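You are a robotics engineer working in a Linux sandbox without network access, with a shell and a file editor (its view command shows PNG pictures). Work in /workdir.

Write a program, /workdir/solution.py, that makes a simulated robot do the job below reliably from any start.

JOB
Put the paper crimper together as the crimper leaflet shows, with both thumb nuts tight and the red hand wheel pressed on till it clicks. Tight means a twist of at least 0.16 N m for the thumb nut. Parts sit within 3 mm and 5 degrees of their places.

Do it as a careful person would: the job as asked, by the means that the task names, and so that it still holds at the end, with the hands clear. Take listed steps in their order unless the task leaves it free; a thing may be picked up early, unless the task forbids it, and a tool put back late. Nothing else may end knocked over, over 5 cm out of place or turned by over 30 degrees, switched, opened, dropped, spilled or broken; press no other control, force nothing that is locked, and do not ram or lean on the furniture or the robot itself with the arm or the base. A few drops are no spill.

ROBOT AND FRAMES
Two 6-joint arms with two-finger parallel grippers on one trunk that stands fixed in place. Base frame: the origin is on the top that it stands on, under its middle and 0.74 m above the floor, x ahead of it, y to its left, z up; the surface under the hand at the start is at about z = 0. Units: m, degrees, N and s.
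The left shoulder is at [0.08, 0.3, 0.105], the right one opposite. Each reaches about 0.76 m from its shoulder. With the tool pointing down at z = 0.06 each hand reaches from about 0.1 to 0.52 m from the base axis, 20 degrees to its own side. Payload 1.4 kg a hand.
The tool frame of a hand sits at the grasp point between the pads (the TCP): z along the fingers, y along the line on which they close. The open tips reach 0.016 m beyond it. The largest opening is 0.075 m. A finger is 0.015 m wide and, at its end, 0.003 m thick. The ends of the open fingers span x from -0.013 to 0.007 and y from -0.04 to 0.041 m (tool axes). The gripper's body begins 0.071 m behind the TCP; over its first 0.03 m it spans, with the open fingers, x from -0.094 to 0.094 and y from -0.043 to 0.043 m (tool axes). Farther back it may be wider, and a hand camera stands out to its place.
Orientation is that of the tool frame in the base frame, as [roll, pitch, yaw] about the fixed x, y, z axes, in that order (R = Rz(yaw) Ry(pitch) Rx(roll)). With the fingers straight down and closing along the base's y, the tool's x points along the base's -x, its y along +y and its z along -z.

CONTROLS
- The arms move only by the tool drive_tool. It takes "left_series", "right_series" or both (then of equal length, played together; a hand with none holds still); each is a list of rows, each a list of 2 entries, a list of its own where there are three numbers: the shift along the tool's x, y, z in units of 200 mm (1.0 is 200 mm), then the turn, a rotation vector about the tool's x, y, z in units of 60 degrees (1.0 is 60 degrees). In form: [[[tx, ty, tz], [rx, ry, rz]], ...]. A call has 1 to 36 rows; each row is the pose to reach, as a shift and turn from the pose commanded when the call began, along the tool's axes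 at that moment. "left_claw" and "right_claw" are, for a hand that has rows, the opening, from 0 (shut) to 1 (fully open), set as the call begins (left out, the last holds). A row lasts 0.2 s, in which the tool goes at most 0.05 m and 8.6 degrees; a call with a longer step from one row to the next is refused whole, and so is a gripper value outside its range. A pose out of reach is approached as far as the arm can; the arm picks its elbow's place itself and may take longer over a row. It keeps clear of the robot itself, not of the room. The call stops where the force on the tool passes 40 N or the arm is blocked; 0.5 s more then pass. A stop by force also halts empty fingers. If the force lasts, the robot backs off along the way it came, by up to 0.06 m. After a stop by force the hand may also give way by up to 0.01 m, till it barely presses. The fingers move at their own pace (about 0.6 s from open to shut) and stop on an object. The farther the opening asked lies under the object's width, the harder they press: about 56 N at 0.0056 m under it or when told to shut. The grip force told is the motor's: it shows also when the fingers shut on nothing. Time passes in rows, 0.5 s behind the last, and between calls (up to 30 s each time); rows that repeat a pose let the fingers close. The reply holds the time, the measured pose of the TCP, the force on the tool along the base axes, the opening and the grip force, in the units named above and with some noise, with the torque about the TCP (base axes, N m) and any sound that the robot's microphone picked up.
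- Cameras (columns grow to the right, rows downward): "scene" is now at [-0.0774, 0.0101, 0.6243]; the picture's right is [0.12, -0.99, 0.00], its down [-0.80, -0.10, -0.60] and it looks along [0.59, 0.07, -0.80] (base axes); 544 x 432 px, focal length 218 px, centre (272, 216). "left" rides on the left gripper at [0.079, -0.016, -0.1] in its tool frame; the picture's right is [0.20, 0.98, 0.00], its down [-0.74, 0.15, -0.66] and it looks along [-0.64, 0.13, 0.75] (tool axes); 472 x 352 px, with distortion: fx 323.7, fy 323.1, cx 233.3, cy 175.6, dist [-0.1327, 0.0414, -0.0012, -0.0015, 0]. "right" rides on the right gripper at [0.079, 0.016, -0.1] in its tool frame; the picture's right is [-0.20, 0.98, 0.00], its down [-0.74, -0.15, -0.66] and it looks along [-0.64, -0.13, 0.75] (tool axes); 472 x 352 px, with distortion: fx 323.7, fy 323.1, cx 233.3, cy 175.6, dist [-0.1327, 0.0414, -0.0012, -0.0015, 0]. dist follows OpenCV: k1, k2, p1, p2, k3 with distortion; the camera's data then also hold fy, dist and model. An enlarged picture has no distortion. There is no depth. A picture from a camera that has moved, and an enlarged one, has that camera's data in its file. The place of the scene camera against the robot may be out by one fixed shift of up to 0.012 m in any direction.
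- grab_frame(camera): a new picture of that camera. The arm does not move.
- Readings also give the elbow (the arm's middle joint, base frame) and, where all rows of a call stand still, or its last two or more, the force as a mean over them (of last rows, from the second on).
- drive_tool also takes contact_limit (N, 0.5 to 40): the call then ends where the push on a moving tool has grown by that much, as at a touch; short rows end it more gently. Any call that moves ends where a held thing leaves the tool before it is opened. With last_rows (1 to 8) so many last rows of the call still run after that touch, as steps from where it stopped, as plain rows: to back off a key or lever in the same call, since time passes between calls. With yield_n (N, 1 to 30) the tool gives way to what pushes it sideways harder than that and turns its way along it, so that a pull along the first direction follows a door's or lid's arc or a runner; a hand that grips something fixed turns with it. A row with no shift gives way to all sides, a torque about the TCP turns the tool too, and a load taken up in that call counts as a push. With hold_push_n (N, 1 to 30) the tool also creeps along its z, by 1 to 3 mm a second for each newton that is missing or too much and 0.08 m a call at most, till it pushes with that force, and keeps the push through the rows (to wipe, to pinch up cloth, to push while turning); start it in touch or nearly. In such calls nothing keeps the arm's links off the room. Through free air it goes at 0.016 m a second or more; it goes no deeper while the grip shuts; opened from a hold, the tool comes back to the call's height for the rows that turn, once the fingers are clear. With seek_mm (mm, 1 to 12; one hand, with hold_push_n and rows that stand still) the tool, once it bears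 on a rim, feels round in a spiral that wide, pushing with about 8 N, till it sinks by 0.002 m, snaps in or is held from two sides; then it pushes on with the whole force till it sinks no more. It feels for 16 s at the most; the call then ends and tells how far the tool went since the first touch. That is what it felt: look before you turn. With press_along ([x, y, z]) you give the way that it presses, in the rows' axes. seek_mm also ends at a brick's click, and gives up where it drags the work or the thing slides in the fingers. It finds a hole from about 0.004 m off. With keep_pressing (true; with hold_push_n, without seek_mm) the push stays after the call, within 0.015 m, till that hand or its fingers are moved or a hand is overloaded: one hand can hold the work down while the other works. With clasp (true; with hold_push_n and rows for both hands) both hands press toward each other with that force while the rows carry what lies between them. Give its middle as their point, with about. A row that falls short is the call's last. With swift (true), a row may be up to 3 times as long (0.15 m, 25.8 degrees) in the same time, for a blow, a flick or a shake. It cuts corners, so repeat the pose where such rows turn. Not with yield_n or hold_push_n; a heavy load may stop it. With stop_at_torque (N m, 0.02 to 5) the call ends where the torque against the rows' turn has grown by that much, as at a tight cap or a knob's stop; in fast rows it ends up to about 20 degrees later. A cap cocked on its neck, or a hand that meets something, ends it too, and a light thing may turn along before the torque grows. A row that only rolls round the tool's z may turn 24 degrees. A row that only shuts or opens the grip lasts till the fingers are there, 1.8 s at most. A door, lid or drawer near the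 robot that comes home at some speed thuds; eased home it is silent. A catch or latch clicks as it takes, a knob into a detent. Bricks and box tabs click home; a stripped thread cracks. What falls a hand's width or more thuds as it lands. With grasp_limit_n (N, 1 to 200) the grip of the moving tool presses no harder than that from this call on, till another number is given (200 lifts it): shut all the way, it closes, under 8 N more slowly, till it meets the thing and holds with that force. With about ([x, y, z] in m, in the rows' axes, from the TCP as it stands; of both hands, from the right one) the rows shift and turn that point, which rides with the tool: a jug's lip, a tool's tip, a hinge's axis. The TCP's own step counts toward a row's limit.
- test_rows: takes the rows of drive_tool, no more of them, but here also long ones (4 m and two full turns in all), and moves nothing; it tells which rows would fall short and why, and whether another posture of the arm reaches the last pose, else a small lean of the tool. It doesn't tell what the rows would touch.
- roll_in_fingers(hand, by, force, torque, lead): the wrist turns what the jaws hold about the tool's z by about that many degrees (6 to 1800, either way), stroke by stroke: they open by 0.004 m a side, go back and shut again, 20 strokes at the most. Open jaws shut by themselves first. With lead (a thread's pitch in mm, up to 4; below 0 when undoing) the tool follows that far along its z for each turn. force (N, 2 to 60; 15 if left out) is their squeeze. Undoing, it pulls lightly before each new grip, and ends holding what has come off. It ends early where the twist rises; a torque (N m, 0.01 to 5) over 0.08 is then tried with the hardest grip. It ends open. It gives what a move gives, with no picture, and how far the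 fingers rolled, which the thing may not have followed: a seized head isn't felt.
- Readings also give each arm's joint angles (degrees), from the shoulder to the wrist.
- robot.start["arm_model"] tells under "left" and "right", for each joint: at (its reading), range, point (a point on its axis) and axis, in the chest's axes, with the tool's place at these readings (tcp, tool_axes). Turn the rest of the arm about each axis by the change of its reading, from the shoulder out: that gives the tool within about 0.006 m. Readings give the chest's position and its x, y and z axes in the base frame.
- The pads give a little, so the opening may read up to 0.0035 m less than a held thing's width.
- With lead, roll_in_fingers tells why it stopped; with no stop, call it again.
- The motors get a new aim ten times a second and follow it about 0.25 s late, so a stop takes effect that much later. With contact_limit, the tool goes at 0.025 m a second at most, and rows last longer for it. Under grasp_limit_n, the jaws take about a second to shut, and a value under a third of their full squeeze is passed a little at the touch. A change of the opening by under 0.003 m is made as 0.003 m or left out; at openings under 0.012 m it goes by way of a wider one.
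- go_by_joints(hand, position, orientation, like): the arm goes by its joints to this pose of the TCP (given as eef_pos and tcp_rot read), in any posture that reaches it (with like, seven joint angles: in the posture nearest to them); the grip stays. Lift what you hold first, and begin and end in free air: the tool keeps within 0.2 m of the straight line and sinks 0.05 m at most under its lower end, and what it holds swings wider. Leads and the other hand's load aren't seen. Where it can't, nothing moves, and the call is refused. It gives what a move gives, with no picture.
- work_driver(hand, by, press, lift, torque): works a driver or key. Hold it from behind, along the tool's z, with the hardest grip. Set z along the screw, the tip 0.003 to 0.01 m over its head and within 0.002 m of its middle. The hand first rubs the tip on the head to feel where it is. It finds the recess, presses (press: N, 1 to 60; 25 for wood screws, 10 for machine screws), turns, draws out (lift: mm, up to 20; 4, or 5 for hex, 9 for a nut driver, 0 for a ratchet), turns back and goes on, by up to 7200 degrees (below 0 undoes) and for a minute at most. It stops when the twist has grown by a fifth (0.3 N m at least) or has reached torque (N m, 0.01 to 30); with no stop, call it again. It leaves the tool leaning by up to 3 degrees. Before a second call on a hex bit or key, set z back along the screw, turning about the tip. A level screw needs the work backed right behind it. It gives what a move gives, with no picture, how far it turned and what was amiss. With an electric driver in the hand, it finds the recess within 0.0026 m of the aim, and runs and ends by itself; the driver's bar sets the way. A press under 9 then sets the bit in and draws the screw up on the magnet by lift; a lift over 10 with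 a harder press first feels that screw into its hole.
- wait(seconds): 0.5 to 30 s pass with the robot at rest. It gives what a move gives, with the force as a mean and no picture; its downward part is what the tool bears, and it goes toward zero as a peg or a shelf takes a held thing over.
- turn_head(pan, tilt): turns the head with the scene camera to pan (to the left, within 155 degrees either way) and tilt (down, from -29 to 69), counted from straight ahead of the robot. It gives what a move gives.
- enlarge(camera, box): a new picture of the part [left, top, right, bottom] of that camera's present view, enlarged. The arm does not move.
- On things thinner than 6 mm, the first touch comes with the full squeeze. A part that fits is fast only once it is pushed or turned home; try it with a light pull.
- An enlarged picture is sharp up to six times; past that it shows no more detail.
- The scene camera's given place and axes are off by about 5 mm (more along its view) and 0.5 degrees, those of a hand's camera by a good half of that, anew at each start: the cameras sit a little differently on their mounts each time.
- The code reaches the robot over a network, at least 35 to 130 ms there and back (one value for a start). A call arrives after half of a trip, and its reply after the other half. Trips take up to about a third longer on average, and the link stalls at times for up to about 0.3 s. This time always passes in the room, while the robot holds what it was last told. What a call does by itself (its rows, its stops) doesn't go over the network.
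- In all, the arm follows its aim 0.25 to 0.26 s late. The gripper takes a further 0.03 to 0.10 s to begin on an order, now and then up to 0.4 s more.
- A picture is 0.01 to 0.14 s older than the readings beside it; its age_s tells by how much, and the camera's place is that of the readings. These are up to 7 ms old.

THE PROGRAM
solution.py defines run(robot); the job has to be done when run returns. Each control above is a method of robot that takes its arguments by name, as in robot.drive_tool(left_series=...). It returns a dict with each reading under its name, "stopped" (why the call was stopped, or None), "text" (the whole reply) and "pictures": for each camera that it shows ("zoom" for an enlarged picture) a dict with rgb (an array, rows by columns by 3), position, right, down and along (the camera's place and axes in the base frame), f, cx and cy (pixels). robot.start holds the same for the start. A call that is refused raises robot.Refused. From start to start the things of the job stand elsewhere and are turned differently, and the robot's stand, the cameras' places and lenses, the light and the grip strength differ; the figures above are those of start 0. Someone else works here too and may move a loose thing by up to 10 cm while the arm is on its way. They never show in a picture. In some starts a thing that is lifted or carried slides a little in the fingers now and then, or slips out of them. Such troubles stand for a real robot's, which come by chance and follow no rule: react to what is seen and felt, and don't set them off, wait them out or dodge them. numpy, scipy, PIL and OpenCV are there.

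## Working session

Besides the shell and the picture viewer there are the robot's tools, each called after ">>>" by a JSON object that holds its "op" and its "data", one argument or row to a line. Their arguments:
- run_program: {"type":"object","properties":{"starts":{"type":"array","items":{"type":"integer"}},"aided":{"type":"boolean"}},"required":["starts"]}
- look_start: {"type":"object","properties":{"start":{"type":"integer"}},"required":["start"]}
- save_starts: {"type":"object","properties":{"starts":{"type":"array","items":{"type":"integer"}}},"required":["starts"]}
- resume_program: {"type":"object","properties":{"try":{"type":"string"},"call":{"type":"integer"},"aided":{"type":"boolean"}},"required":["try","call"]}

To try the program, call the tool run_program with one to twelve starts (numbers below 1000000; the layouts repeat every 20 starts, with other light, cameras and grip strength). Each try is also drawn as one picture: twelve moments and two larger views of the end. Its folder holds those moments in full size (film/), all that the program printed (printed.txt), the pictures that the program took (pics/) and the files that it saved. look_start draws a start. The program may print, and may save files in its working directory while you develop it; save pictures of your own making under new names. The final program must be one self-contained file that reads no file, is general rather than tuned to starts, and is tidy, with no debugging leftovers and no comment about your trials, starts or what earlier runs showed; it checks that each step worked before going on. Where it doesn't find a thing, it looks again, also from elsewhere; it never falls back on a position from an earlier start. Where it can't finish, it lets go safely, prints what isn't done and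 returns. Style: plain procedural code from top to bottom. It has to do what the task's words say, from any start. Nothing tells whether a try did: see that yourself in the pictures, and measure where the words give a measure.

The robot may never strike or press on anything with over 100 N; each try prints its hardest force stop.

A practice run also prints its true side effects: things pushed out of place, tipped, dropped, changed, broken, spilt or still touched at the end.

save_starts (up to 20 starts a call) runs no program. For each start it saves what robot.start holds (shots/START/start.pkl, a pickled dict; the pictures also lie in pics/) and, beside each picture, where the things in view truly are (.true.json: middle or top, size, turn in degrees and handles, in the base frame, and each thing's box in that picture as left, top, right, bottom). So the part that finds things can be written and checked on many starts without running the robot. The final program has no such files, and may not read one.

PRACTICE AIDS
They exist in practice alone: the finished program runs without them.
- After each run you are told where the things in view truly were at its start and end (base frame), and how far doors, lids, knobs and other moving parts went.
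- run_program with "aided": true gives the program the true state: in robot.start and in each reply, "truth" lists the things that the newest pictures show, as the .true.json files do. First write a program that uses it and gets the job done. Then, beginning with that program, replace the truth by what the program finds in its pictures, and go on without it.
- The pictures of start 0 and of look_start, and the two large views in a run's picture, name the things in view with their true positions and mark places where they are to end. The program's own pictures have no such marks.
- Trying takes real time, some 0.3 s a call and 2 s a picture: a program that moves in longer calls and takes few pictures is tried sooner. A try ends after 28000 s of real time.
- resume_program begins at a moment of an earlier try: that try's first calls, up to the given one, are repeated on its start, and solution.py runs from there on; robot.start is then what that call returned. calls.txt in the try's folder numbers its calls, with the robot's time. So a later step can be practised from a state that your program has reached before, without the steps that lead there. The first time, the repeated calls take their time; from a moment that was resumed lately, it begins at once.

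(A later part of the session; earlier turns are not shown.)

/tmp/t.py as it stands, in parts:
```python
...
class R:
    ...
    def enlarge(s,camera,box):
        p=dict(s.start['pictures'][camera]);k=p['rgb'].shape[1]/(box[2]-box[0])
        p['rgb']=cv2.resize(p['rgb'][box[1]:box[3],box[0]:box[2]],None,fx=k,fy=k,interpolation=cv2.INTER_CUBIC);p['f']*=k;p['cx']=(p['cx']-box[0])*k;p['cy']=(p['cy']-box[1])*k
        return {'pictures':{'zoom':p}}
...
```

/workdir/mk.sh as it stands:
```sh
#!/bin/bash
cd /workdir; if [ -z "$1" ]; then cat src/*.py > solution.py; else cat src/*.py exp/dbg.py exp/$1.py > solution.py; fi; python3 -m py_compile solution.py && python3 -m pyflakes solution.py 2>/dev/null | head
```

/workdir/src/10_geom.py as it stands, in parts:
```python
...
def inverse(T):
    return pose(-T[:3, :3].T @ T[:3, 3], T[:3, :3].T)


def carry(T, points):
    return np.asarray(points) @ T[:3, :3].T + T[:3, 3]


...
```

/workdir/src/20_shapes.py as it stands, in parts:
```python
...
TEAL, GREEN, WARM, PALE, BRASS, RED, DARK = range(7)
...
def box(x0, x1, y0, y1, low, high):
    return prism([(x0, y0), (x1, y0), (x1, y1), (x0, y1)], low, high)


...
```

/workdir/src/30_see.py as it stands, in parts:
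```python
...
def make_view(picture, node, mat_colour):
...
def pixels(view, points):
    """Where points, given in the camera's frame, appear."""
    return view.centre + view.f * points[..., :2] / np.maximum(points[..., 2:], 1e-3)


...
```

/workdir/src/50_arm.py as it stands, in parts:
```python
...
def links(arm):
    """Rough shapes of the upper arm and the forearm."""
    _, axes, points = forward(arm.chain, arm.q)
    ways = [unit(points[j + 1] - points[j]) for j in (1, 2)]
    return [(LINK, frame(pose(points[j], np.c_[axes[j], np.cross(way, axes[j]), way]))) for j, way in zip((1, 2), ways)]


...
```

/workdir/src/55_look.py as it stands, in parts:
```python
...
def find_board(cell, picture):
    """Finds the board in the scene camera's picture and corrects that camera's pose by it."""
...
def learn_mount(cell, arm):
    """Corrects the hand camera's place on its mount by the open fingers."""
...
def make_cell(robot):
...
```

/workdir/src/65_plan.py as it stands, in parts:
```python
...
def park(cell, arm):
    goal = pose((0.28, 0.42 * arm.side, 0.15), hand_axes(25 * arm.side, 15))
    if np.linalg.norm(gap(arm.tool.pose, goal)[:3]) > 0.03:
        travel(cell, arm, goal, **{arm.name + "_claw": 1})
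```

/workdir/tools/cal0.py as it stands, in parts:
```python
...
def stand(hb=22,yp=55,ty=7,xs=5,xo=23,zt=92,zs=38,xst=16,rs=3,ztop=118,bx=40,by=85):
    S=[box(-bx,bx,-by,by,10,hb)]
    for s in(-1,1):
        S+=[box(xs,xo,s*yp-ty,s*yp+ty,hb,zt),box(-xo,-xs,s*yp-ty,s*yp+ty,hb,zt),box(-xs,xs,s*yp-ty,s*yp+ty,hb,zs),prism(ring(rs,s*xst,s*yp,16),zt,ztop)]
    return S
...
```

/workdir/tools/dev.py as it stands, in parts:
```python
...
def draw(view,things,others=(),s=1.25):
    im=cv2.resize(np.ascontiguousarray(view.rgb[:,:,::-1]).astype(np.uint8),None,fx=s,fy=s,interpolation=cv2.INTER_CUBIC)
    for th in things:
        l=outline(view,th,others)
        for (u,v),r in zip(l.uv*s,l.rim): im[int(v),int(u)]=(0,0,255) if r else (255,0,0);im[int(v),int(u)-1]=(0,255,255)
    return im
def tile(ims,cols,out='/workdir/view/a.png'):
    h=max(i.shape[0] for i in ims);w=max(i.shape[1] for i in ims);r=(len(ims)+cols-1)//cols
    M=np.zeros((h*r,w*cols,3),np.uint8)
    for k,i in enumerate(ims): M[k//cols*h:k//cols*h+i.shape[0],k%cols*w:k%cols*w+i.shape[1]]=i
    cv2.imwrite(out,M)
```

```bash
cd /workdir && cat src/40_kin.py src/50_arm.py src/55_look.py
```

```text
# ---------------------------------------------------------------- the arms' kinematics (angles in radians)

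JOINTS = [0, 1, 3, 4, 5, 6]


def chain_of(start, name):
    model, chest = start["arm_model"][name], pose(start["chest position"], np.transpose(start["chest axes"]))
    at, limits, points, axes = (np.array(model[key], float)[JOINTS] for key in ("at", "range", "point", "axis"))
    u, _, v = np.linalg.svd(np.transpose(model["tool_axes"]))
    points, axes = carry(chest, points), unit(axes @ chest[:3, :3].T)
    wrist = points[5] + axes[5] * (axes[5] @ (points[4] - points[5]))
    return Record(at=at * DEG, limits=limits * DEG, points=points, axes=axes, wrist=wrist, tool=chest @ pose(model["tcp"], u @ v))


def forward(chain, q):
    """The tool's pose and the joints' axes and points at these joint angles."""
    T, axes, points = np.eye(4), [], []
    for axis, point, by in zip(chain.axes, chain.points, q - chain.at):
        axes.append(T[:3, :3] @ axis)
        points.append(carry(T, point))
        R = spin(axis * by)
        T = T @ pose(point - R @ point, R)
    return T @ chain.tool, np.array(axes), np.array(points)


def tool_rates(chain, q):
    """Shift and turn of the tool for a unit turn of each joint."""
    T, axes, points = forward(chain, q)
    return np.vstack([np.cross(axes, T[:3, 3] - points).T, axes.T])


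def swing(axis, a, b):
    return np.arctan2(np.linalg.det([axis, a, b]), a @ b - (a @ axis) * (b @ axis))


def joints_for(chain, T):
    """Joint angles that bring the tool to this pose, elbow up, or None where it is too far."""
    (a1, level, _, _, a5, a6), (p1, p2, p3, p4, _, _) = chain.axes, chain.points
    move = T @ inverse(chain.tool)
    q1 = swing(a1, chain.wrist - p1, carry(move, chain.wrist) - p1)
    back = spin(-q1 * a1)
    move = pose(p1 - back @ p1, back) @ move
    R = move[:3, :3]
    pitch = swing(level, np.cross(level, a6), np.cross(level, R @ a6))
    q5 = swing(a5, a6, spin(-pitch * level) @ R @ a6)
    q6 = swing(a6, a5, spin(-q5 * a5) @ spin(-pitch * level) @ R @ a5)
    reach = carry(move, chain.wrist) - spin(pitch * level) @ (chain.wrist - p4) - p2
    upper, fore = p3 - p2, p4 - p3
    bend = (reach @ reach - upper @ upper - fore @ fore) / (2 * np.linalg.norm(upper) * np.linalg.norm(fore))
    if abs(bend) > 1:
        return None
    q3 = np.arccos(bend) - swing(level, upper, fore)
    q2 = swing(level, upper + spin(q3 * level) @ fore, reach)
    middle = chain.limits.mean(1)
    return (chain.at + [q1, q2, q3, pitch - q2 - q3, q5, q6] - middle + np.pi) % (2 * np.pi) - np.pi + middle


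def leeway(chain, q):
    """Degrees to the nearest joint limit."""
    return -90 if q is None else min((q - chain.limits[:, 0]).min(), (chain.limits[:, 1] - q).min()) / DEG


# ---------------------------------------------------------------- where a hand truly is

FULL_OPENING = 75 * MM
PLAY = np.array([0.16, 0, 0, 0, 0.11, 0.08]) * DEG
FRICTION = np.array([0.62, 1.15, 0.9, 0.9, 0.85, 0.77]) * DEG
JERK = np.array([0.15, 0.25, 0.2, 0.15, 0.15, 0.15]) * DEG
WANDER = np.array([0.12, 0.1, 0.1, 0.15, 0.12, 0.15]) * DEG


def read_pose(reading, name):
    return pose(reading[name + "_eef_pos"], Rotation.from_euler("xyz", reading[name + "_tcp_rot"], degrees=True).as_matrix())


def make_arm(start, name):
    """The errors are those of the joints' zeros, of the arm's foot, of the tool and of the joints' passing give."""
    chain, T = chain_of(start, name), read_pose(start, name)
    tool, q = frame(T), joints_for(chain, T)
    doubt = np.r_[np.array([0.5, 0.5, 0.6, 4, 1.5, 2]) * DEG, spread(15, 0.7), spread(2, 0.4), WANDER]
    arm = Record(name=name, side=1 if name == "left" else -1, chain=chain, tool=tool, q=q, command=T, play=np.zeros(6),
                 lead=np.array([-FRICTION, FRICTION]), errors=np.zeros(24), doubt=np.diag(doubt ** 2), opening=FULL_OPENING,
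                 camera=frame(inverse(T) @ camera_pose(start["pictures"][name]), tool), held=None,
                 jaws=[frame(pose(s * FULL_OPENING / 2 * Y), tool) for s in SIDES])
    arm.things = list(zip(FINGERS + KNUCKLES, arm.jaws * 2)) + [(PALM, tool), (LENS, arm.camera)]
    return arm


def hand_at(arm, T, opening):
    jaws = [frame(T @ pose(s * opening / 2 * Y)) for s in SIDES]
    return list(zip(FINGERS + KNUCKLES, jaws * 2)) + [(PALM, frame(T)), (LENS, frame(T @ arm.camera.pose))]


def links(arm):
    """Rough shapes of the upper arm and the forearm."""
    _, axes, points = forward(arm.chain, arm.q)
    ways = [unit(points[j + 1] - points[j]) for j in (1, 2)]
    return [(LINK, frame(pose(points[j], np.c_[axes[j], np.cross(way, axes[j]), way]))) for j, way in zip((1, 2), ways)]


def foot_error(arm):
    return own_step(pose(arm.chain.points[0]), arm.errors[6:12]) @ pose(-arm.chain.points[0])


def joint_error(arm):
    return arm.errors[:6] + arm.errors[18:] + arm.play


def true_pose(arm, q):
    return own_step(foot_error(arm) @ forward(arm.chain, q + joint_error(arm))[0], arm.errors[12:18])


def readings_for(arm, T):
    """The joint readings at which the tool truly has this pose."""
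    q = joints_for(arm.chain, inverse(foot_error(arm)) @ T @ inverse(own_step(np.eye(4), arm.errors[12:18])))
    return None if q is None else q - joint_error(arm)


def learn_pose(arm, seen):
    """Kalman step on the arm's errors from a tool pose found in a picture."""
    before = arm.errors
    for _ in range(3):
        T = true_pose(arm, arm.q)
        joints, foot = tool_rates(arm.chain, arm.q + joint_error(arm)), np.eye(6)
        foot[:3, 3:] = np.cross(np.eye(3), T[:3, 3] - arm.chain.points[0]).T
        rates = np.hstack([joints, foot, np.kron(np.eye(2), T[:3, :3]), joints])
        gain = arm.doubt @ rates.T @ np.linalg.inv(rates @ arm.doubt @ rates.T + np.diag(spread(0.15, 0.06) ** 2))
        arm.errors = before + gain @ (gap(T, seen) + rates @ (arm.errors - before))
    arm.doubt = arm.doubt - gain @ rates @ arm.doubt
    arm.tool.pose = true_pose(arm, arm.q)


def take_reading(arm, reading):
    q = joints_for(arm.chain, read_pose(reading, arm.name))
    kept = np.r_[np.ones(18), np.exp(-np.abs(q - arm.q) / (2 * DEG))]
    arm.errors = arm.errors * kept
    arm.doubt = arm.doubt * np.outer(kept, kept) + np.diag(np.r_[np.full(18, 1e-9), WANDER ** 2 * (1.1 - kept[18:] ** 2)])
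    arm.play = np.clip(arm.play - (q - arm.q), -PLAY, PLAY)
    arm.q, arm.opening, arm.reading = q, reading[arm.name + "_grip_width"], read_pose(reading, arm.name)
    arm.tool.pose = true_pose(arm, q)
    for s, jaw in zip(SIDES, arm.jaws):
        jaw.pose = pose(s * arm.opening / 2 * Y)


# ---------------------------------------------------------------- moving against the joints' friction

def call(cell, control, **arguments):
    reply = getattr(cell.robot, control)(**arguments)
    if "left_eef_pos" in reply:
        for arm in cell.arms:
            take_reading(arm, reply)
    return reply


def drive(cell, arm, aims, **options):
    """Sends the commanded poses as rows and keeps track of the command; returns the last reply."""
    for first in range(0, len(aims), 36):
        steps = [own_gap(arm.command, T) for T in aims[first:first + 36]]
        rows = [[list(step[:3] / 0.2), list(step[3:] / DEG / 60)] for step in steps]
        reply = call(cell, "drive_tool", **{arm.name + "_series": rows}, **options)
        arm.command = arm.reading if reply["stopped"] else aims[first:first + 36][-1]
        if reply["stopped"]:
            break
    return reply


def follow(cell, arm, path, learn=True, **options):
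    """Leads the joints through these readings, each ahead by its friction, and ends with their springs slack."""
    start, q, lead, aims = arm.q, arm.q, arm.lead.mean(0), []
    way = np.zeros(6)
    for target in path:
        way = np.where(np.abs(target - q) > 0.02 * DEG, np.sign(target - q), way)
        q, lead = target, arm.lead.mean(0) + way * (arm.lead[1] - arm.lead[0]) / 2
        aims.append(q + lead)
    aims += [q + lead] * 3 + [q + arm.lead.mean(0)]
    poses = [arm.command]
    for aim in aims:
        step = gap(poses[-1], forward(arm.chain, aim)[0])
        count = int(max(np.linalg.norm(step[:3]) / 0.045, np.linalg.norm(step[3:]) / (8 * DEG))) + 1
        poses += [stepped(poses[-1], step * (k + 1) / count) for k in range(count)]
    reply = drive(cell, arm, poses[1:], **options)
    if learn and not reply["stopped"]:
        short = np.clip(q - arm.q, -0.6 * DEG, 0.6 * DEG) * (way != 0)
        arm.lead += short * np.where(np.outer([-1, 1], way) > 0, 0.6, 0.25)
    return reply


def between(arm, q0, q1, pace):
    """Readings from q0 to q1 that start and end softly, at about pace metres a row."""
    length = max(np.abs(q1 - q0).max() * 0.22, np.linalg.norm(gap(true_pose(arm, q0), true_pose(arm, q1))[:3]))
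    count = int(1.4 * length / pace) + 1
    return [q0 + (q1 - q0) * (0.5 - 0.5 * np.cos(np.pi * (k + 1) / count)) for k in range(count)]


def slide(cell, arm, T, pace=0.008, **options):
    """Moves the tool in a straight line."""
    start = true_pose(arm, arm.q)
    step = gap(start, T)
    count = int(max(np.linalg.norm(step[:3]), 0.15 * np.linalg.norm(step[3:])) / pace) + 1
    path = [readings_for(arm, stepped(start, step * (k + 1) / count)) for k in range(count)]
    return follow(cell, arm, [within_limits(arm, q) for q in path if q is not None] or [arm.q], **options)


def within_limits(arm, q):
    return np.clip(q, arm.chain.limits[:, 0] + 2 * DEG, arm.chain.limits[:, 1] - 2 * DEG)


def key_rates(arm, key):
    """How a frame that rides on the tool moves, along its own axes, for a unit turn of each joint."""
    T, rates = true_pose(arm, arm.q), tool_rates(arm.chain, arm.q + joint_error(arm))
    rates[:3] += np.cross(rates[3:].T, T[:3, :3] @ key[:3, 3]).T
    return np.kron(np.eye(2), (T @ key)[:3, :3].T) @ rates


def nudge(cell, arm, key, miss, tolerance):
    """Takes out a small miss with as few joints as will do, since each joint that moves jerks a little."""
    rates, miss, choices = key_rates(arm, key) / tolerance[:, None], miss / tolerance, []
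    for bits in range(1, 64):
        used = (bits >> np.arange(6)) % 2 == 1
        A = rates * used
        by = np.linalg.solve(A.T @ A + np.eye(6) / (4 * DEG) ** 2, A.T @ miss)
        choices.append((((miss - A @ by) ** 2).sum() + 0.5 * ((A * JERK) ** 2).sum(), bits, by))
    follow(cell, arm, [within_limits(arm, arm.q + min(choices)[2])])


def settle(cell, arm, key, goal, tolerance, tries=6):
    """Nudges till, going by the joints' readings, the key frame is at the goal."""
    for _ in range(tries):
        miss = own_gap(true_pose(arm, arm.q) @ key, goal)
        if (np.abs(miss) < tolerance).all():
            break
        nudge(cell, arm, key, miss, tolerance)


def set_opening(cell, arm, opening):
    drive(cell, arm, [arm.command] * 3, **{arm.name + "_claw": float(np.clip(opening / FULL_OPENING, 0, 1))})


# ---------------------------------------------------------------- looking

def mat_colour_in(view, guess):
    """The cutting mat's colour: the cluster of pixels next to the guess, or the guess if too little mat shows."""
    colours, found = view.chroma[::3, ::3].reshape(-1, 3), np.array(guess)
    for _ in range(4):
        near = (np.abs(colours - found) < [0.07, 0.12, 0.6]).all(1)
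        if near.mean() < 0.04:
            return np.array(guess)
        found = np.median(colours[near], axis=0)
    return found if (np.abs(found - guess) < [0.1, 0.13, 1]).all() else np.array(guess)


def photo(cell, arm=None, points=None):
    """A view from a hand's camera, or else the scene camera, enlarged so far as still to show the points."""
    name, node = (arm.name, arm.camera) if arm else ("scene", cell.eye)
    lens = cell.lenses[name]
    middle, half = lens.size / 2, lens.size / 2
    if points is not None:
        uv = pixels(lens, carry(inverse(world(node)), points))
        half = lens.size / 2 * np.clip(((uv.max(0) - uv.min(0)) / lens.size).max(), 1 / 6, 1)
        middle = np.clip((uv.max(0) + uv.min(0)) / 2, half, lens.size - half)
    corners = [int(round(v)) for v in np.r_[middle - half, middle + half]]
    view = make_view(call(cell, "enlarge", camera=name, box=corners)["pictures"]["zoom"], node, cell.mat_colour)
    lens.mat_colour = mat_colour_in(view, lens.mat_colour)
    sort_colours(view, lens.mat_colour)
    return view


def around(point, radius):
    return np.asarray(point) + radius * np.vstack([np.eye(3), -np.eye(3)])


def find_board(cell, picture):
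    """Finds the board in the scene camera's picture and corrects that camera's pose by it."""
    view = make_view(picture, cell.eye, (0, 0, 0))
    grid = np.stack(np.meshgrid(np.arange(0.05, 0.65, 0.004), np.arange(-0.6, 0.6, 0.004), MAT_TOP * MM, indexing="ij"), -1)[:, :, 0]
    colours = sample(view.chroma, project(view, grid))
    greenish = colours[(colours[..., 0] < 0.02) & (colours[..., 0] > -0.3) & (colours[..., 2] > 3.8)]
    cell.mat_colour = np.median(greenish, axis=0)
    sort_colours(view, cell.mat_colour)
    green, best = 1 - 2 * sample(view.tints[WARM], project(view, grid)), (-np.inf,)
    for yaw in range(-24, 25, 3):
        local = np.stack(np.meshgrid(*[np.arange(-80, 81) * 4 * MM] * 2, 0, indexing="ij"), -1)[:, :, 0] @ turn(Z, yaw)
        outside = np.maximum(np.abs(local[..., 0] - 32 * MM) - 125 * MM, np.abs(local[..., 1]) - 274 * MM)
        score = cv2.filter2D(green, -1, np.float32(np.where(outside < 0, 1, 0) - 2 * ((outside > 0) & (outside < 0.02))))
        best = max(best, (score.max(), yaw, tuple(grid.reshape(-1, 3)[score.argmax()] * [1, 1, 0])))
    cell.stand.pose = pose(best[2], turn(Z, best[1]))
    for lens in cell.lenses.values():
        lens.mat_colour = cell.mat_colour
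    views = [photo(cell, None, carry(cell.stand.pose, form.edges[:, :3] * 1.25)) for form in (MAT, STAND)]
    fit(views, cell.fixture[:2], cell.fixture, [(cell.stand, spread((8, 8, 0.01), (0.01, 0.01, 3)))], rough=True)
    for size in (1, 0.3):
        fit(views, cell.fixture, cell.fixture, [(cell.eye, size * spread(8, 0.6))])
    return support(views, cell.fixture[0], cell.fixture)[0] > 0.5


def surroundings(cell):
    return cell.fixture + [part.thing for part in cell.parts if part.known]


def blockers(cell, arm=None):
    """All that may hide a thing from a hand's camera or from the scene camera."""
    robot = [thing for other in cell.arms for thing in (other.things[:-1] if other is arm else other.things + links(other))]
    return surroundings(cell) + cell.room[-1:] + robot


def learn_mount(cell, arm):
    """Corrects the hand camera's place on its mount by the open fingers."""
    views = [photo(cell, arm), photo(cell, arm, box(-25, 8, -48, 48, -12, 18) @ arm.tool.pose[:3, :3].T + arm.tool.pose[:3, 3])]
    for view in views:
        view.tints[DARK] = ramp(np.percentile(view.chroma[..., 2], 75) - view.chroma[..., 2], 0.2, 0.5)
    fit(views, arm.things[:2], arm.things[2:-1], [(arm.camera, spread(3, 0.3))], rough=True)
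    return min(support(views, thing, arm.things[:-1])[0] for thing in arm.things[:2]) > 0.5


def locate_hand(cell, arm, views, size=1.0):
    """Finds the hand's true pose from the stand and the board in its camera's views."""
    others = blockers(cell, arm)
    for rough in (False, True) if size <= 1 else (True,):
        arm.tool.pose = true_pose(arm, arm.q)
        if rough:
            fit(views[:1], cell.fixture[:2], others, [(arm.tool, max(size, 2) * spread(2.5, 0.7))], rough=True)
        fit(views, cell.fixture, others, [(arm.tool, spread(2.5, 0.7))])
        share, count = support(views, cell.fixture[0], others)
        if share > 0.6 and count > 60:
            seen = arm.tool.pose
            learn_pose(arm, seen)
            arm.tool.pose = seen
            return True
    arm.tool.pose = true_pose(arm, arm.q)
    return False


def make_cell(robot):
    start, stand = robot.start, frame(np.eye(4))
    lenses = {name: Record(f=p["f"], centre=np.array([p["cx"], p["cy"]]), size=np.array(p["rgb"].shape[1::-1]))
              for name, p in start["pictures"].items()}
    return Record(robot=robot, stand=stand, eye=frame(camera_pose(start["pictures"]["scene"])), lenses=lenses, parts=make_parts(),
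                  arms=[make_arm(start, name) for name in ("left", "right")],
                  fixture=[(form, stand) for form in (STAND, MAT, STUDS, RAILS, PEGS)],
                  room=[(BOARD, stand), (TABLE, stand), (LEAFLET, stand), (TRUNK, frame(np.eye(4)))])


def hand_axes(heading, pitch):
    """Fingers down and the camera looking toward the heading; pitch leans the fingers that way."""
    return turn(Z, heading) @ turn(Y, 180 - pitch)
```

```bash
cd /workdir && cat src/60_find.py src/65_plan.py exp/dbg.py exp/e6.py tools/dev.py; cat /tmp/t.py
```

```text
# ---------------------------------------------------------------- finding the loose parts

def plane_grid(xs, ys, z):
    return np.stack(np.meshgrid(xs, ys, z, indexing="ij"), -1)[:, :, 0]


WORK_AREA = plane_grid(np.arange(-200, 168, 2.5), np.arange(-380, 381, 2.5), 20) * MM


def resting(cell, part, axes, place):
    """The part with these axes, lying at this place on the mat or the table."""
    x, y, _ = carry(inverse(cell.stand.pose), place) / MM
    floor = MAT_TOP * MM if -93 < x < 157 and abs(y) < 285 else 0
    return pose((place[0], place[1], floor - (part.form.corners @ axes[2]).min()), axes)


def likely_places(cell, view, part, others):
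    """Places where the view shows a patch of the part's material that no known thing accounts for."""
    grid, eye = carry(cell.stand.pose, WORK_AREA), world(view.frame)[:3, 3]
    uv = project(view, grid)
    beyond = eye + (grid - eye) * (eye[2] - 11 * MM) / (eye[2] - 20 * MM)
    tint = sample(view.tints[part.form.tint], uv) * in_view(view, uv)
    covered = np.zeros(tint.shape, np.uint8)
    covered[tint > 0.05] = hidden(beyond[tint > 0.05], eye, others)
    tint *= 1 - cv2.dilate(covered, np.ones((3, 3)))
    width = 0.25 * np.sort(np.ptp(part.form.corners, axis=0))[1] / (2.5 * MM)
    patch = cv2.GaussianBlur(tint, (0, 0), width) - 0.7 * cv2.GaussianBlur(tint, (0, 0), 3 * width)
    places = []
    while patch.max() > 0.12 and len(places) < 12:
        places.append(grid.reshape(-1, 3)[patch.argmax()])
        patch[np.linalg.norm(grid - places[-1], axis=2) < max(0.02, 0.5 * part.radius)] = 0
    return places


def likely_poses(cell, view, part, place):
    """Resting poses near the place, with how well the outline of each fits the part's material; best first."""
    eye, found = world(view.frame)[:3, 3], []
    width = max(1.8 * MM * view.f / np.linalg.norm(place - eye), 1.5)
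    tint = cv2.GaussianBlur(view.tints[part.form.tint], (0, 0), width / 2)
    reach = max(0.012, 0.45 * part.radius)
    shifts = plane_grid(*[np.arange(-reach, reach, 2 * MM)] * 2, 0).reshape(-1, 3)
    for rest in part.rests:
        upright_round = abs(rest[2] @ part.round_about) > 0.9
        for yaw in np.arange(0, 1 if upright_round else 360, min(12, 0.4 / part.radius)):
            T = resting(cell, part, turn(Z, yaw) @ rest, place)
            T[:3, 3] = eye + (place - eye) * (T[2, 3] - eye[2]) / (place[2] - eye[2])
            line = outline(view, (part.form, frame(T)), [])
            k = np.flatnonzero(line.rim)
            k = k[::len(k) // 90 + 1]
            if len(k) > 10:
                uv = line.uv[k] + (project(view, T[:3, 3] + shifts) - project(view, T[:3, 3]))[:, None]
                score = (sample(tint, uv - width * line.normal[k]) - sample(tint, uv + width * line.normal[k])).mean(1)
                found.append((score.max(), shifted(T, shifts[score.argmax()])))
    return sorted(found, key=lambda item: -item[0])


def looseness(part, shift, tilt):
    """A part's spread; a turn about its own axis doesn't show, so it is left out."""
    return spread(shift, tilt * (1.0001 - part.round_about))


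def best_pose(cell, views, part, place, others):
    """Fits the most likely distinct poses and leaves the part at the best one; returns its support."""
    tried, best = [], (0, part.frame.pose)
    for _, T in likely_poses(cell, views[0], part, place):
        if len(tried) < 5 and not any(np.abs(gap(T @ S, old)[3:]).max() < 20 * DEG for old in tried for S in part.twins):
            tried.append(T)
            part.frame.pose = T
            fit(views, [part.thing], others, [(part.frame, looseness(part, 5, 8))], rounds=(12, 8, 5, 3))
            share, count = support(views, part.thing, others)
            best = max(best, (share * min(count / 30, 1), part.frame.pose), key=lambda item: item[0])
    part.frame.pose = best[1]
    return best[0]


def search(cell, part, view, arm=None):
    """Looks for the part in a wide view, then in enlarged ones; sets whether it is known."""
    part.known, part.view = False, None
    others = blockers(cell, arm)
    places = [(poses[0][0], poses[0][1][:3, 3]) for place in likely_places(cell, view, part, others)
              for poses in [likely_poses(cell, view, part, place)] if poses]
    for score, place in sorted(places, key=lambda item: -item[0])[:3]:
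        close = photo(cell, arm, around(place, 1.4 * part.radius + 0.01))
        if score > 0.15 and best_pose(cell, [close], part, place, others) > 0.6:
            part.known, part.view = True, None if arm else close
            return


def survey(cell):
    """Brings the loose parts' poses up to date with the scene camera."""
    wide = photo(cell, None, carry(cell.stand.pose, WORK_AREA.reshape(-1, 3)))
    loose = [part for part in cell.parts if not part.placed]
    for part in loose:
        if part.known:
            share, count = support([wide], part.thing, blockers(cell))
            part.known = share > 0.6 or count < 15
    for part in loose:
        if not part.known:
            search(cell, part, wide)


# ---------------------------------------------------------------- planning grips and ways

HOVER = 0.04


def obstacles(cell, without=None):
    return cell.room + [thing for thing in surroundings(cell) if without is None or thing is not without.thing]


def distance(movers, things):
    """The least gap between two sets of things."""
    points = [np.vstack([carry(world(node), form.probes) for form, node in group]) for group in (movers, things)]
    return min(depth_outside(points[0], things).min(), depth_outside(points[1], movers).min())


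def hand_clearance(arm, T, opening, things):
    """The gap round the fingers, or round the bulky rest of the hand less a margin for its rough shape."""
    hand = hand_at(arm, T, opening)
    return min(distance(hand[:2], things), distance(hand[2:], things) - 4 * MM)


def reach_cost(arm, poses):
    slack = 90
    for T in poses:
        slack = min(slack, leeway(arm.chain, readings_for(arm, T)))
        if slack < 3:
            return np.inf
    return (max(0, 15 - slack) / 6) ** 2 + (poses[0][2, 1] / 0.25) ** 2 + 4 * np.linalg.norm(poses[0][:3, 3] - arm.chain.points[0])


def ways_to_hold(arm, part, grip, route):
    """The part's twins, cheapest first, with which the arm reaches each pose of the route."""
    level = [S for S in part.twins if abs((route[0] @ S @ grip.pose)[2, 1]) < 0.7 and (route[0] @ S @ grip.pose)[2, 2] < -0.1]
    ways = [(reach_cost(arm, [T @ S @ grip.pose for T in route]), S) for S in level]
    return sorted([way for way in ways if way[0] < np.inf], key=lambda way: way[0])


def first_clear(arm, grip, route, ways, things):
    """The first of the ways, with the widest opening, on which the hand touches nothing."""
    for cost, S in ways:
        for extra, spare in enumerate((0.016, 0.011, 0.007)):
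            if all(hand_clearance(arm, T @ S @ grip.pose, grip.width + spare, things) > 1.2 * MM for T in route):
                return Record(cost=cost + extra, twin=S, opening=grip.width + spare)
    return None


def lift_route(T):
    return [shifted(T, share * HOVER * Z) for share in (0, 0.35, 1)]


def plan(cell, part, start, route):
    """The best arm and grip to take the part from the start pose and lead it along the route, or None."""
    things, options, best = obstacles(cell, part), [], None
    for arm in cell.arms:
        for grip in part.grips:
            puts = ways_to_hold(arm, part, grip, route)
            takes = ways_to_hold(arm, part, grip, lift_route(start)) if puts else []
            if takes:
                options.append((grip.cost + takes[0][0] + puts[0][0], arm, grip, takes, puts))
    for least, arm, grip, takes, puts in sorted(options, key=lambda option: option[0]):
        if best and least >= best.cost:
            break
        take = first_clear(arm, grip, lift_route(start), takes, things)
        put = take and first_clear(arm, grip, route, puts, things)
        if put and (not best or grip.cost + take.cost + put.cost < best.cost):
            best = Record(cost=grip.cost + take.cost + put.cost, arm=arm, grip=grip, take=take, put=put)
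    return best


def way_clearance(cell, arm, path):
    """The gap round the hand and what it holds at each of the readings."""
    things = obstacles(cell, arm.held) + [thing for other in cell.arms if other is not arm for thing in other.things]
    for q in path:
        T = true_pose(arm, q)
        load = [(arm.held.form, frame(T @ arm.held.frame.pose))] if arm.held else []
        yield distance(hand_at(arm, T, arm.opening) + load, things)


def travel(cell, arm, goal, **options):
    """Takes the tool to the goal by the lowest way that keeps clear: up, across and down."""
    start, end = true_pose(arm, arm.q), readings_for(arm, goal)
    if end is None:
        return False
    ends = [arm.q, within_limits(arm, end)]
    needed, best = [min(gap_, 0.015) - 2 * MM for gap_ in way_clearance(cell, arm, ends)], (-np.inf, None)
    for height in (0, 0.08, 0.11, 0.14, 0.17, 0.2, 0.24):
        legs = [[readings_for(arm, shifted(T, rise * Z)) for rise in np.arange(height - T[2, 3], 0, -0.015)[::-1]]
                for T in (start, goal)]
        up, down = ([q] + [within_limits(arm, p) for p in leg if p is not None] for q, leg in zip(ends, legs))
        across = between(arm, up[-1], down[-1], 0.015)
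        path = up[1:] + across + down[-2::-1]
        places = np.array([true_pose(arm, q)[:3, 3] for q in path])
        limit = np.minimum(0.015, np.min([n + 0.15 * np.linalg.norm(places - T[:3, 3], axis=1)
                                          for n, T in zip(needed, (start, goal))], axis=0))
        worst = min(room - least for room, least in zip(way_clearance(cell, arm, path), limit))
        best = max(best, (worst, up[1:] + between(arm, up[-1], down[-1], 0.032) + down[-2::-1]), key=lambda item: item[0])
        if worst >= 0:
            break
    return best[0] > -0.008 and not follow(cell, arm, best[1], **options)["stopped"]


def park(cell, arm):
    goal = pose((0.28, 0.42 * arm.side, 0.15), hand_axes(25 * arm.side, 15))
    if np.linalg.norm(gap(arm.tool.pose, goal)[:3]) > 0.03:
        travel(cell, arm, goal, **{arm.name + "_claw": 1})


import pickle, time
np.set_printoptions(precision=2,suppress=True,linewidth=170)
U=np.r_[[1000]*3,[57.3]*3]
def draw(view,things,others=(),s=1.25):
    im=cv2.resize(np.ascontiguousarray(view.rgb[:,:,::-1]).astype(np.uint8),None,fx=s,fy=s,interpolation=cv2.INTER_CUBIC)
    for th in things:
        l=outline(view,th,others)
        for (u,v),r in zip(l.uv*s,l.rim): im[int(v),int(u)]=(0,0,255) if r else (255,0,0);im[int(v),int(u)-1]=(0,255,255)
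    return im
def run(robot):
    cell=make_cell(robot);SH=[]
    print(find_board(cell,robot.start['pictures']['scene']))
    for arm in cell.arms: print(learn_mount(cell,arm));park(cell,arm)
    real=robot.enlarge
    class Rec:
        def __getattr__(s,k): return getattr(robot,k)
        def enlarge(s,**k):
            r=real(**k);SH.append((k,dict(r['pictures']['zoom'])));return r
    cell.robot=Rec();t=time.time()
    survey(cell);print(time.time()-t)
    S=inverse(cell.stand.pose);ims=[]
    for p in cell.parts:
        T=S@p.frame.pose
        if p.known:
            print(p.name[:6],T[:3,3]*1000,'tilt %.0f'%angle(T[:3,2],Z),'%.2f'%support([p.view],p.thing,blockers(cell))[0])
            ims.append(draw(p.view,[p.thing],blockers(cell),.6))
        else: print(p.name,'NOT FOUND')
    cv2.imwrite('found.png',np.hstack(ims))
    cell.robot=None;pickle.dump((cell,SH),open('cell.pkl','wb'))
    cell.robot=robot
    if cell.stand.pose[0,3]<0.28:
        arm=cell.arms[1];travel(cell,arm,pose([.3,-.25,.15],hand_axes(40,20)));q=arm.q+arm.lead.mean(0)
        for j in range(6):
            F=[]
            for s in(1,-1,1,-1,1,-1):
                d=np.zeros(6);d[j]=s*.45*DEG;r=drive(cell,arm,[forward(arm.chain,q+d)[0]]*6)
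                F.append(s*np.r_[tool_rates(arm.chain,arm.q).T@np.r_[r['right_mean force'],r['right_wrist_torque']],(d-arm.q)[j]])
            F=np.mean(F,0);print(j,F[:6]/F[6])
import sys,pickle,glob,time
for _f in sorted(glob.glob('/workdir/src/[1-8]*.py')): exec(compile(open(_f).read(),_f,'exec'))
np.set_printoptions(precision=2,suppress=True,linewidth=170)
U=np.r_[[1000]*3,[57.3]*3]
def toolpose(rd,h): return pose(rd[h+'_eef_pos'],Rotation.from_euler('xyz',rd[h+'_tcp_rot'],degrees=True).as_matrix())
def draw(view,things,others=(),s=1.25):
    im=cv2.resize(np.ascontiguousarray(view.rgb[:,:,::-1]).astype(np.uint8),None,fx=s,fy=s,interpolation=cv2.INTER_CUBIC)
    for th in things:
        l=outline(view,th,others)
        for (u,v),r in zip(l.uv*s,l.rim): im[int(v),int(u)]=(0,0,255) if r else (255,0,0);im[int(v),int(u)-1]=(0,255,255)
    return im
def tile(ims,cols,out='/workdir/view/a.png'):
    h=max(i.shape[0] for i in ims);w=max(i.shape[1] for i in ims);r=(len(ims)+cols-1)//cols
    M=np.zeros((h*r,w*cols,3),np.uint8)
    for k,i in enumerate(ims): M[k//cols*h:k//cols*h+i.shape[0],k%cols*w:k%cols*w+i.shape[1]]=i
    cv2.imwrite(out,M)
import sys;sys.path.insert(0,'/workdir/tools')
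from dev import *
class R:
    def __init__(s,n): s.start=pickle.load(open(f'/workdir/shots/{n}/start.pkl','rb'))
    def enlarge(s,camera,box):
        p=dict(s.start['pictures'][camera]);k=p['rgb'].shape[1]/(box[2]-box[0])
        p['rgb']=cv2.resize(p['rgb'][box[1]:box[3],box[0]:box[2]],None,fx=k,fy=k,interpolation=cv2.INTER_CUBIC);p['f']*=k;p['cx']=(p['cx']-box[0])*k;p['cy']=(p['cy']-box[1])*k
        return {'pictures':{'zoom':p}}
    def drive_tool(s,**k): print({a:len(b) if isinstance(b,list) else b for a,b in k.items()});return {'stopped':None}
for n in (3,):
    r=R(n);cell=make_cell(r);t=time.time();find_board(cell,r.start['pictures']['scene'])
    park(cell,cell.arms[0]);print(time.time()-t)
    survey(cell);print(time.time()-t)
    for p in cell.parts: print(p.name,p.known,(inverse(cell.stand.pose)@p.frame.pose)[:3,3]*1000)
```

```bash
cd /workdir && cat > /tmp/a.py <<'E'
import sys;sys.path.insert(0,'/workdir/tools')
from dev import *
ims=[]
for n in (1,10,12,15):
    cell,SH=pickle.load(open(f'/workdir/runs/009_start{n}/cell.pkl','rb'))
    v=make_view(SH[0][1],cell.eye,cell.lenses['scene'].mat_colour)
    print(n,SH[0][0],len(SH),cell.lenses['scene'].mat_colour)
    im=draw(v,[t for a in cell.arms for t in a.things+links(a)]+cell.room[-1:],[],1.5)
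    ims.append(im)
tile(ims,2)
E
python3 /tmp/a.py; ls runs/009_start1; cat shots/1/pics/*scene.true.json | head -c 2500
```

```text
1 {'camera': 'scene', 'box': [155, 166, 430, 385]} 13 [-0.09 -0.12  4.55]
10 {'camera': 'scene', 'box': [145, 181, 406, 388]} 12 [-0.16 -0.14  4.64]
12 {'camera': 'scene', 'box': [133, 115, 402, 329]} 12 [-0.1  -0.21  4.79]
15 {'camera': 'scene', 'box': [173, 159, 456, 384]} 13 [-0.13 -0.09  4.52]
calls.txt
cell.pkl
film
film.png
found.png
pics
printed.txt
solution.py
{"time_s": 0.0, "things": [{"name": "driving roller", "centre": [0.265, 0.19, 0.024], "size": [0.027, 0.027, 0.142], "yaw": 11.0, "tilt": 90, "foot_top_z": [0.01, 0.037], "box": [211, 254, 253, 266]}, {"name": "idler roller", "centre": [0.327, 0.196, 0.024], "size": [0.027, 0.027, 0.122], "yaw": -5.0, "tilt": 90, "foot_top_z": [0.01, 0.037], "box": [218, 239, 252, 250]}, {"name": "pressure block", "centre": [0.309, -0.119, 0.022], "size": [0.014, 0.046, 0.025], "yaw": 137.0, "tilt": 38, "foot_top_z": [-0.002, 0.046], "box": [318, 254, 331, 264]}, {"name": "pressure block", "centre": [0.223, -0.131, 0.023], "size": [0.014, 0.046, 0.025], "yaw": -177.0, "tilt": 0, "foot_top_z": [0.01, 0.035], "box": [322, 279, 339, 288]}, {"name": "bridge plate", "centre": [0.363, -0.186, 0.023], "size": [0.132, 0.05, 0.006], "yaw": -90.0, "tilt": 0, "foot_top_z": [0.02, 0.026], "box": [324, 240, 364, 257]}, {"name": "thumb nut", "centre": [0.429, -0.119, 0.017], "size": [0.026, 0.026, 0.014], "yaw": 165.0, "tilt": 0, "foot_top_z": [0.01, 0.024], "box": [319, 229, 327, 236]}, {"name": "thumb nut", "centre": [0.393, -0.008, 0.017], "size": [0.026, 0.026, 0.014], "yaw": 139.0, "tilt": 0, "foot_top_z": [0.01, 0.024], "box": [290, 233, 297, 241]}, {"name": "hand wheel", "centre": [0.404, 0.186, 0.03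], "size": [0.039, 0.039, 0.02], "yaw": -180.0, "tilt": 90, "foot_top_z": [0.009, 0.05], "box": [238, 222, 246, 233]}, {"name": "crimper leaflet", "centre": [0.579, -0.055, 0.133], "size": [0.42, 0.193, 0.265], "yaw": -89.0, "tilt": 0, "foot_top_z": [0.0, 0.265], "box": [255, 141, 375, 227]}, {"name": "crimper stand", "centre": [0.305, 0.0, 0.064], "size": [0.17, 0.08, 0.108], "yaw": -90.0, "tilt": 0, "foot_top_z": [0.01, 0.118], "box": [263, 233, 315, 271]}, {"name": "crimper project board", "centre": [0.337, 0.0, 0.014], "size": [0.57, 0.25, 0.028], "yaw": -90.0, "tilt": 0, "foot_top_z": [0.0, 0.028], "box": [199, 215, 383, 297]}, {"name": "purple scrapbook album", "centre": [0.617, 0.575, 0.048], "size": [0.16, 0.21, 0.032], "yaw": -95.0, "tilt": 0, "foot_top_z": [0.032, 0.064], "box": [169, 166, 194, 199]}, {"name": "grey scrapbook album", "centre": [0.617, 0.575, 0.016], "size": [0.16, 0.21, 0.032], "yaw": -87.0, "tilt": 0, "foot_top_z": [0.0, 0.032], "box": [176, 176, 195, 205]}, {"name": "red twine spool", "centre": [0.677, -0.53, 0.04], "size": [0.06, 0.06, 0.08], "yaw": 90.0, "tilt": 0, "foot_top_z": [0.0, 0.08], "box": [407, 183, 431, 206]}, {"name": "green twine spool", "ce
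```

View /workdir/view/a.png

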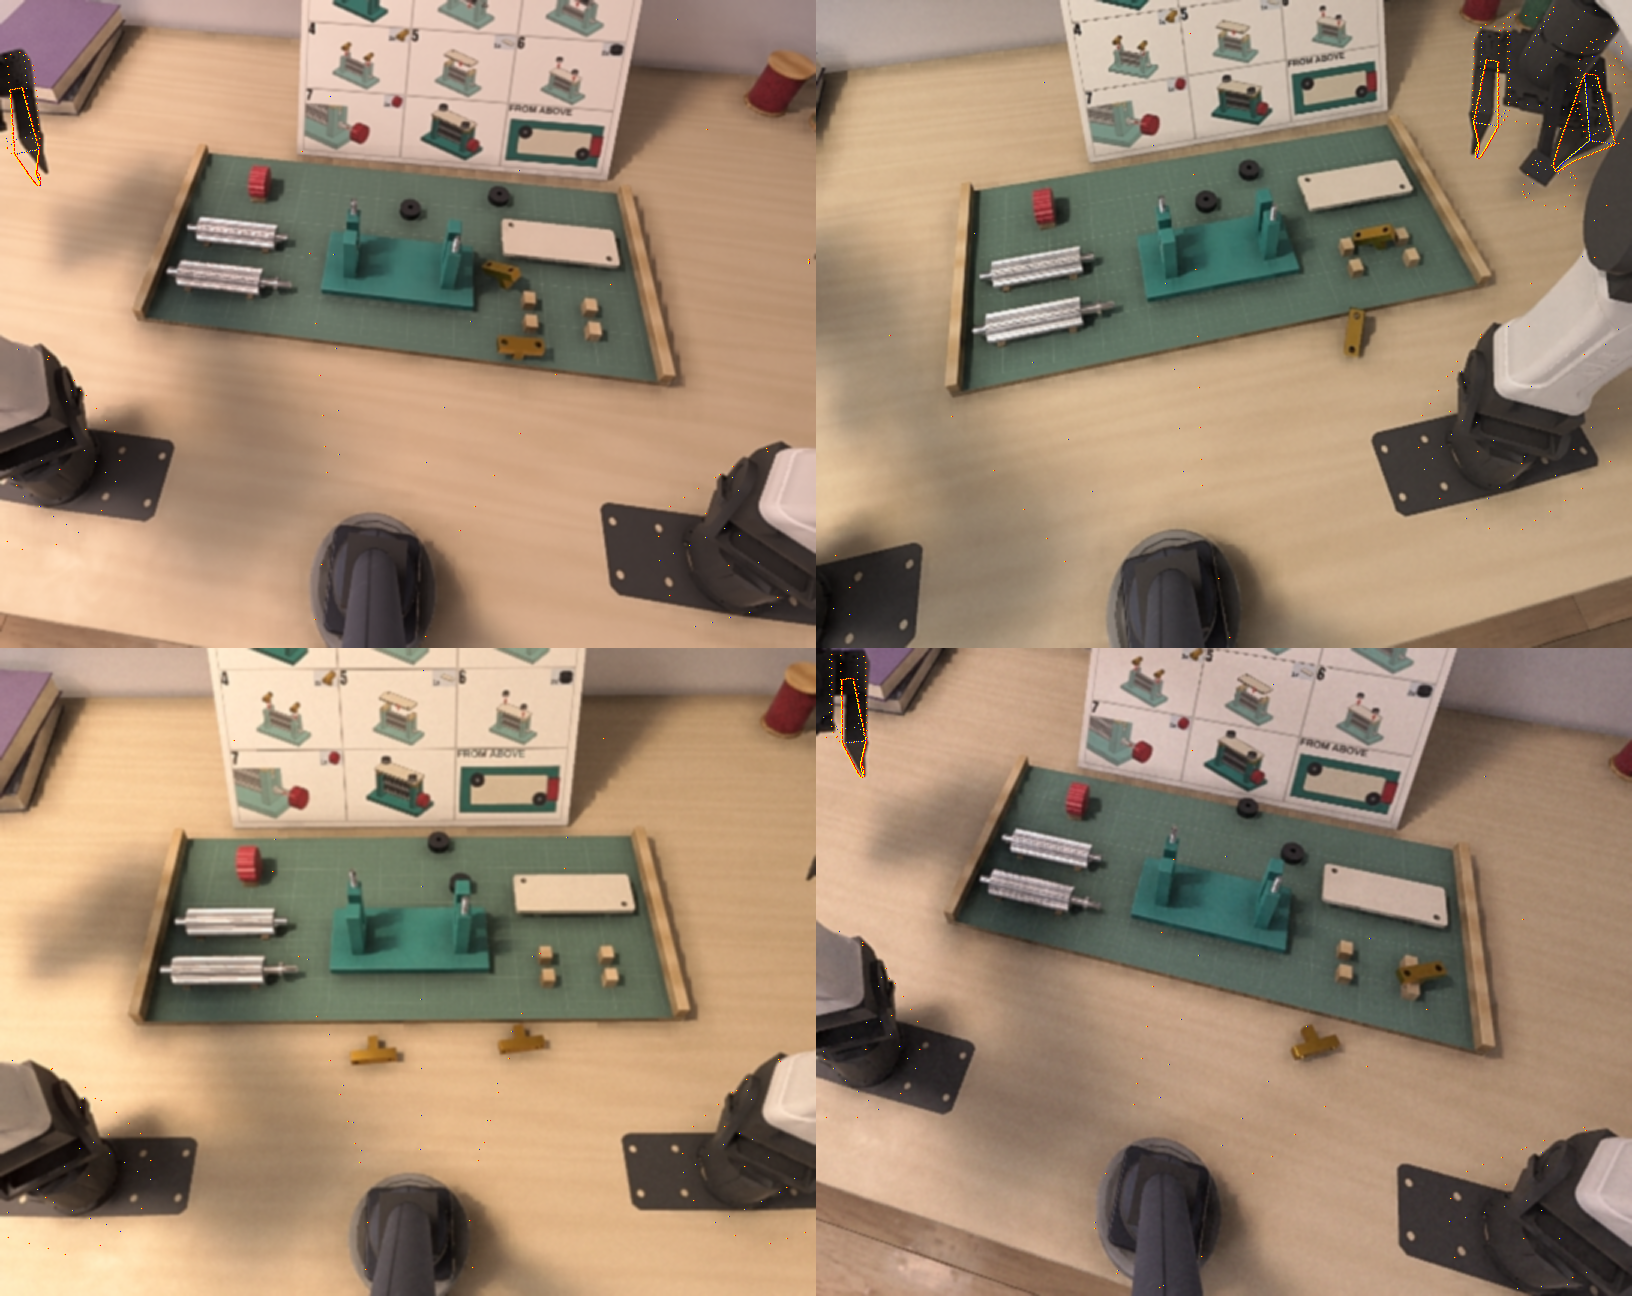

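```bash
cd /workdir && sed -i 's/return surroundings(cell) + cell.room\[-1:\] + robot/return surroundings(cell) + robot/' src/55_look.py && cat > exp/e7.py <<'E'
def run(robot):
    cell=make_cell(robot)
    ok=find_board(cell,robot.start['pictures']['scene'])
    for arm in cell.arms: learn_mount(cell,arm);park(cell,arm)
    uv=pixels(cell.lenses['scene'],carry(inverse(cell.eye.pose)@cell.stand.pose,box(-200,170,-330,330,10,10)))
    lo,hi=uv.min(0).astype(int),uv.max(0).astype(int);M=[]
    for x in range(lo[0],hi[0],88):
        for y in range(lo[1],hi[1],69):
            b=[int(x),int(y),int(x+91),int(y+72)];M.append((b,dict(robot.enlarge(camera='scene',box=b)['pictures']['zoom'])))
    full=dict(robot.grab_frame(camera='scene')['pictures']['scene'])
    cell.robot=None;pickle.dump((cell,M,full),open('mosaic.pkl','wb'));print(ok,len(M))
E
./mk.sh e7; cat > /tmp/a.py <<'E'
import sys;sys.path.insert(0,'/workdir/tools')
from dev import *
ims=[]
for n in (1,10,12,15):
    cell,SH=pickle.load(open(f'/workdir/runs/009_start{n}/cell.pkl','rb'))
    v=make_view(SH[0][1],cell.eye,cell.lenses['scene'].mat_colour)
    im=np.dstack([v.tints[PALE],v.tints[DARK],v.tints[BRASS]])*255
    ims.append(im[60:320].astype(np.uint8))
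tile(ims,2)
E
python3 /tmp/a.py
```

```text
(no output)
```

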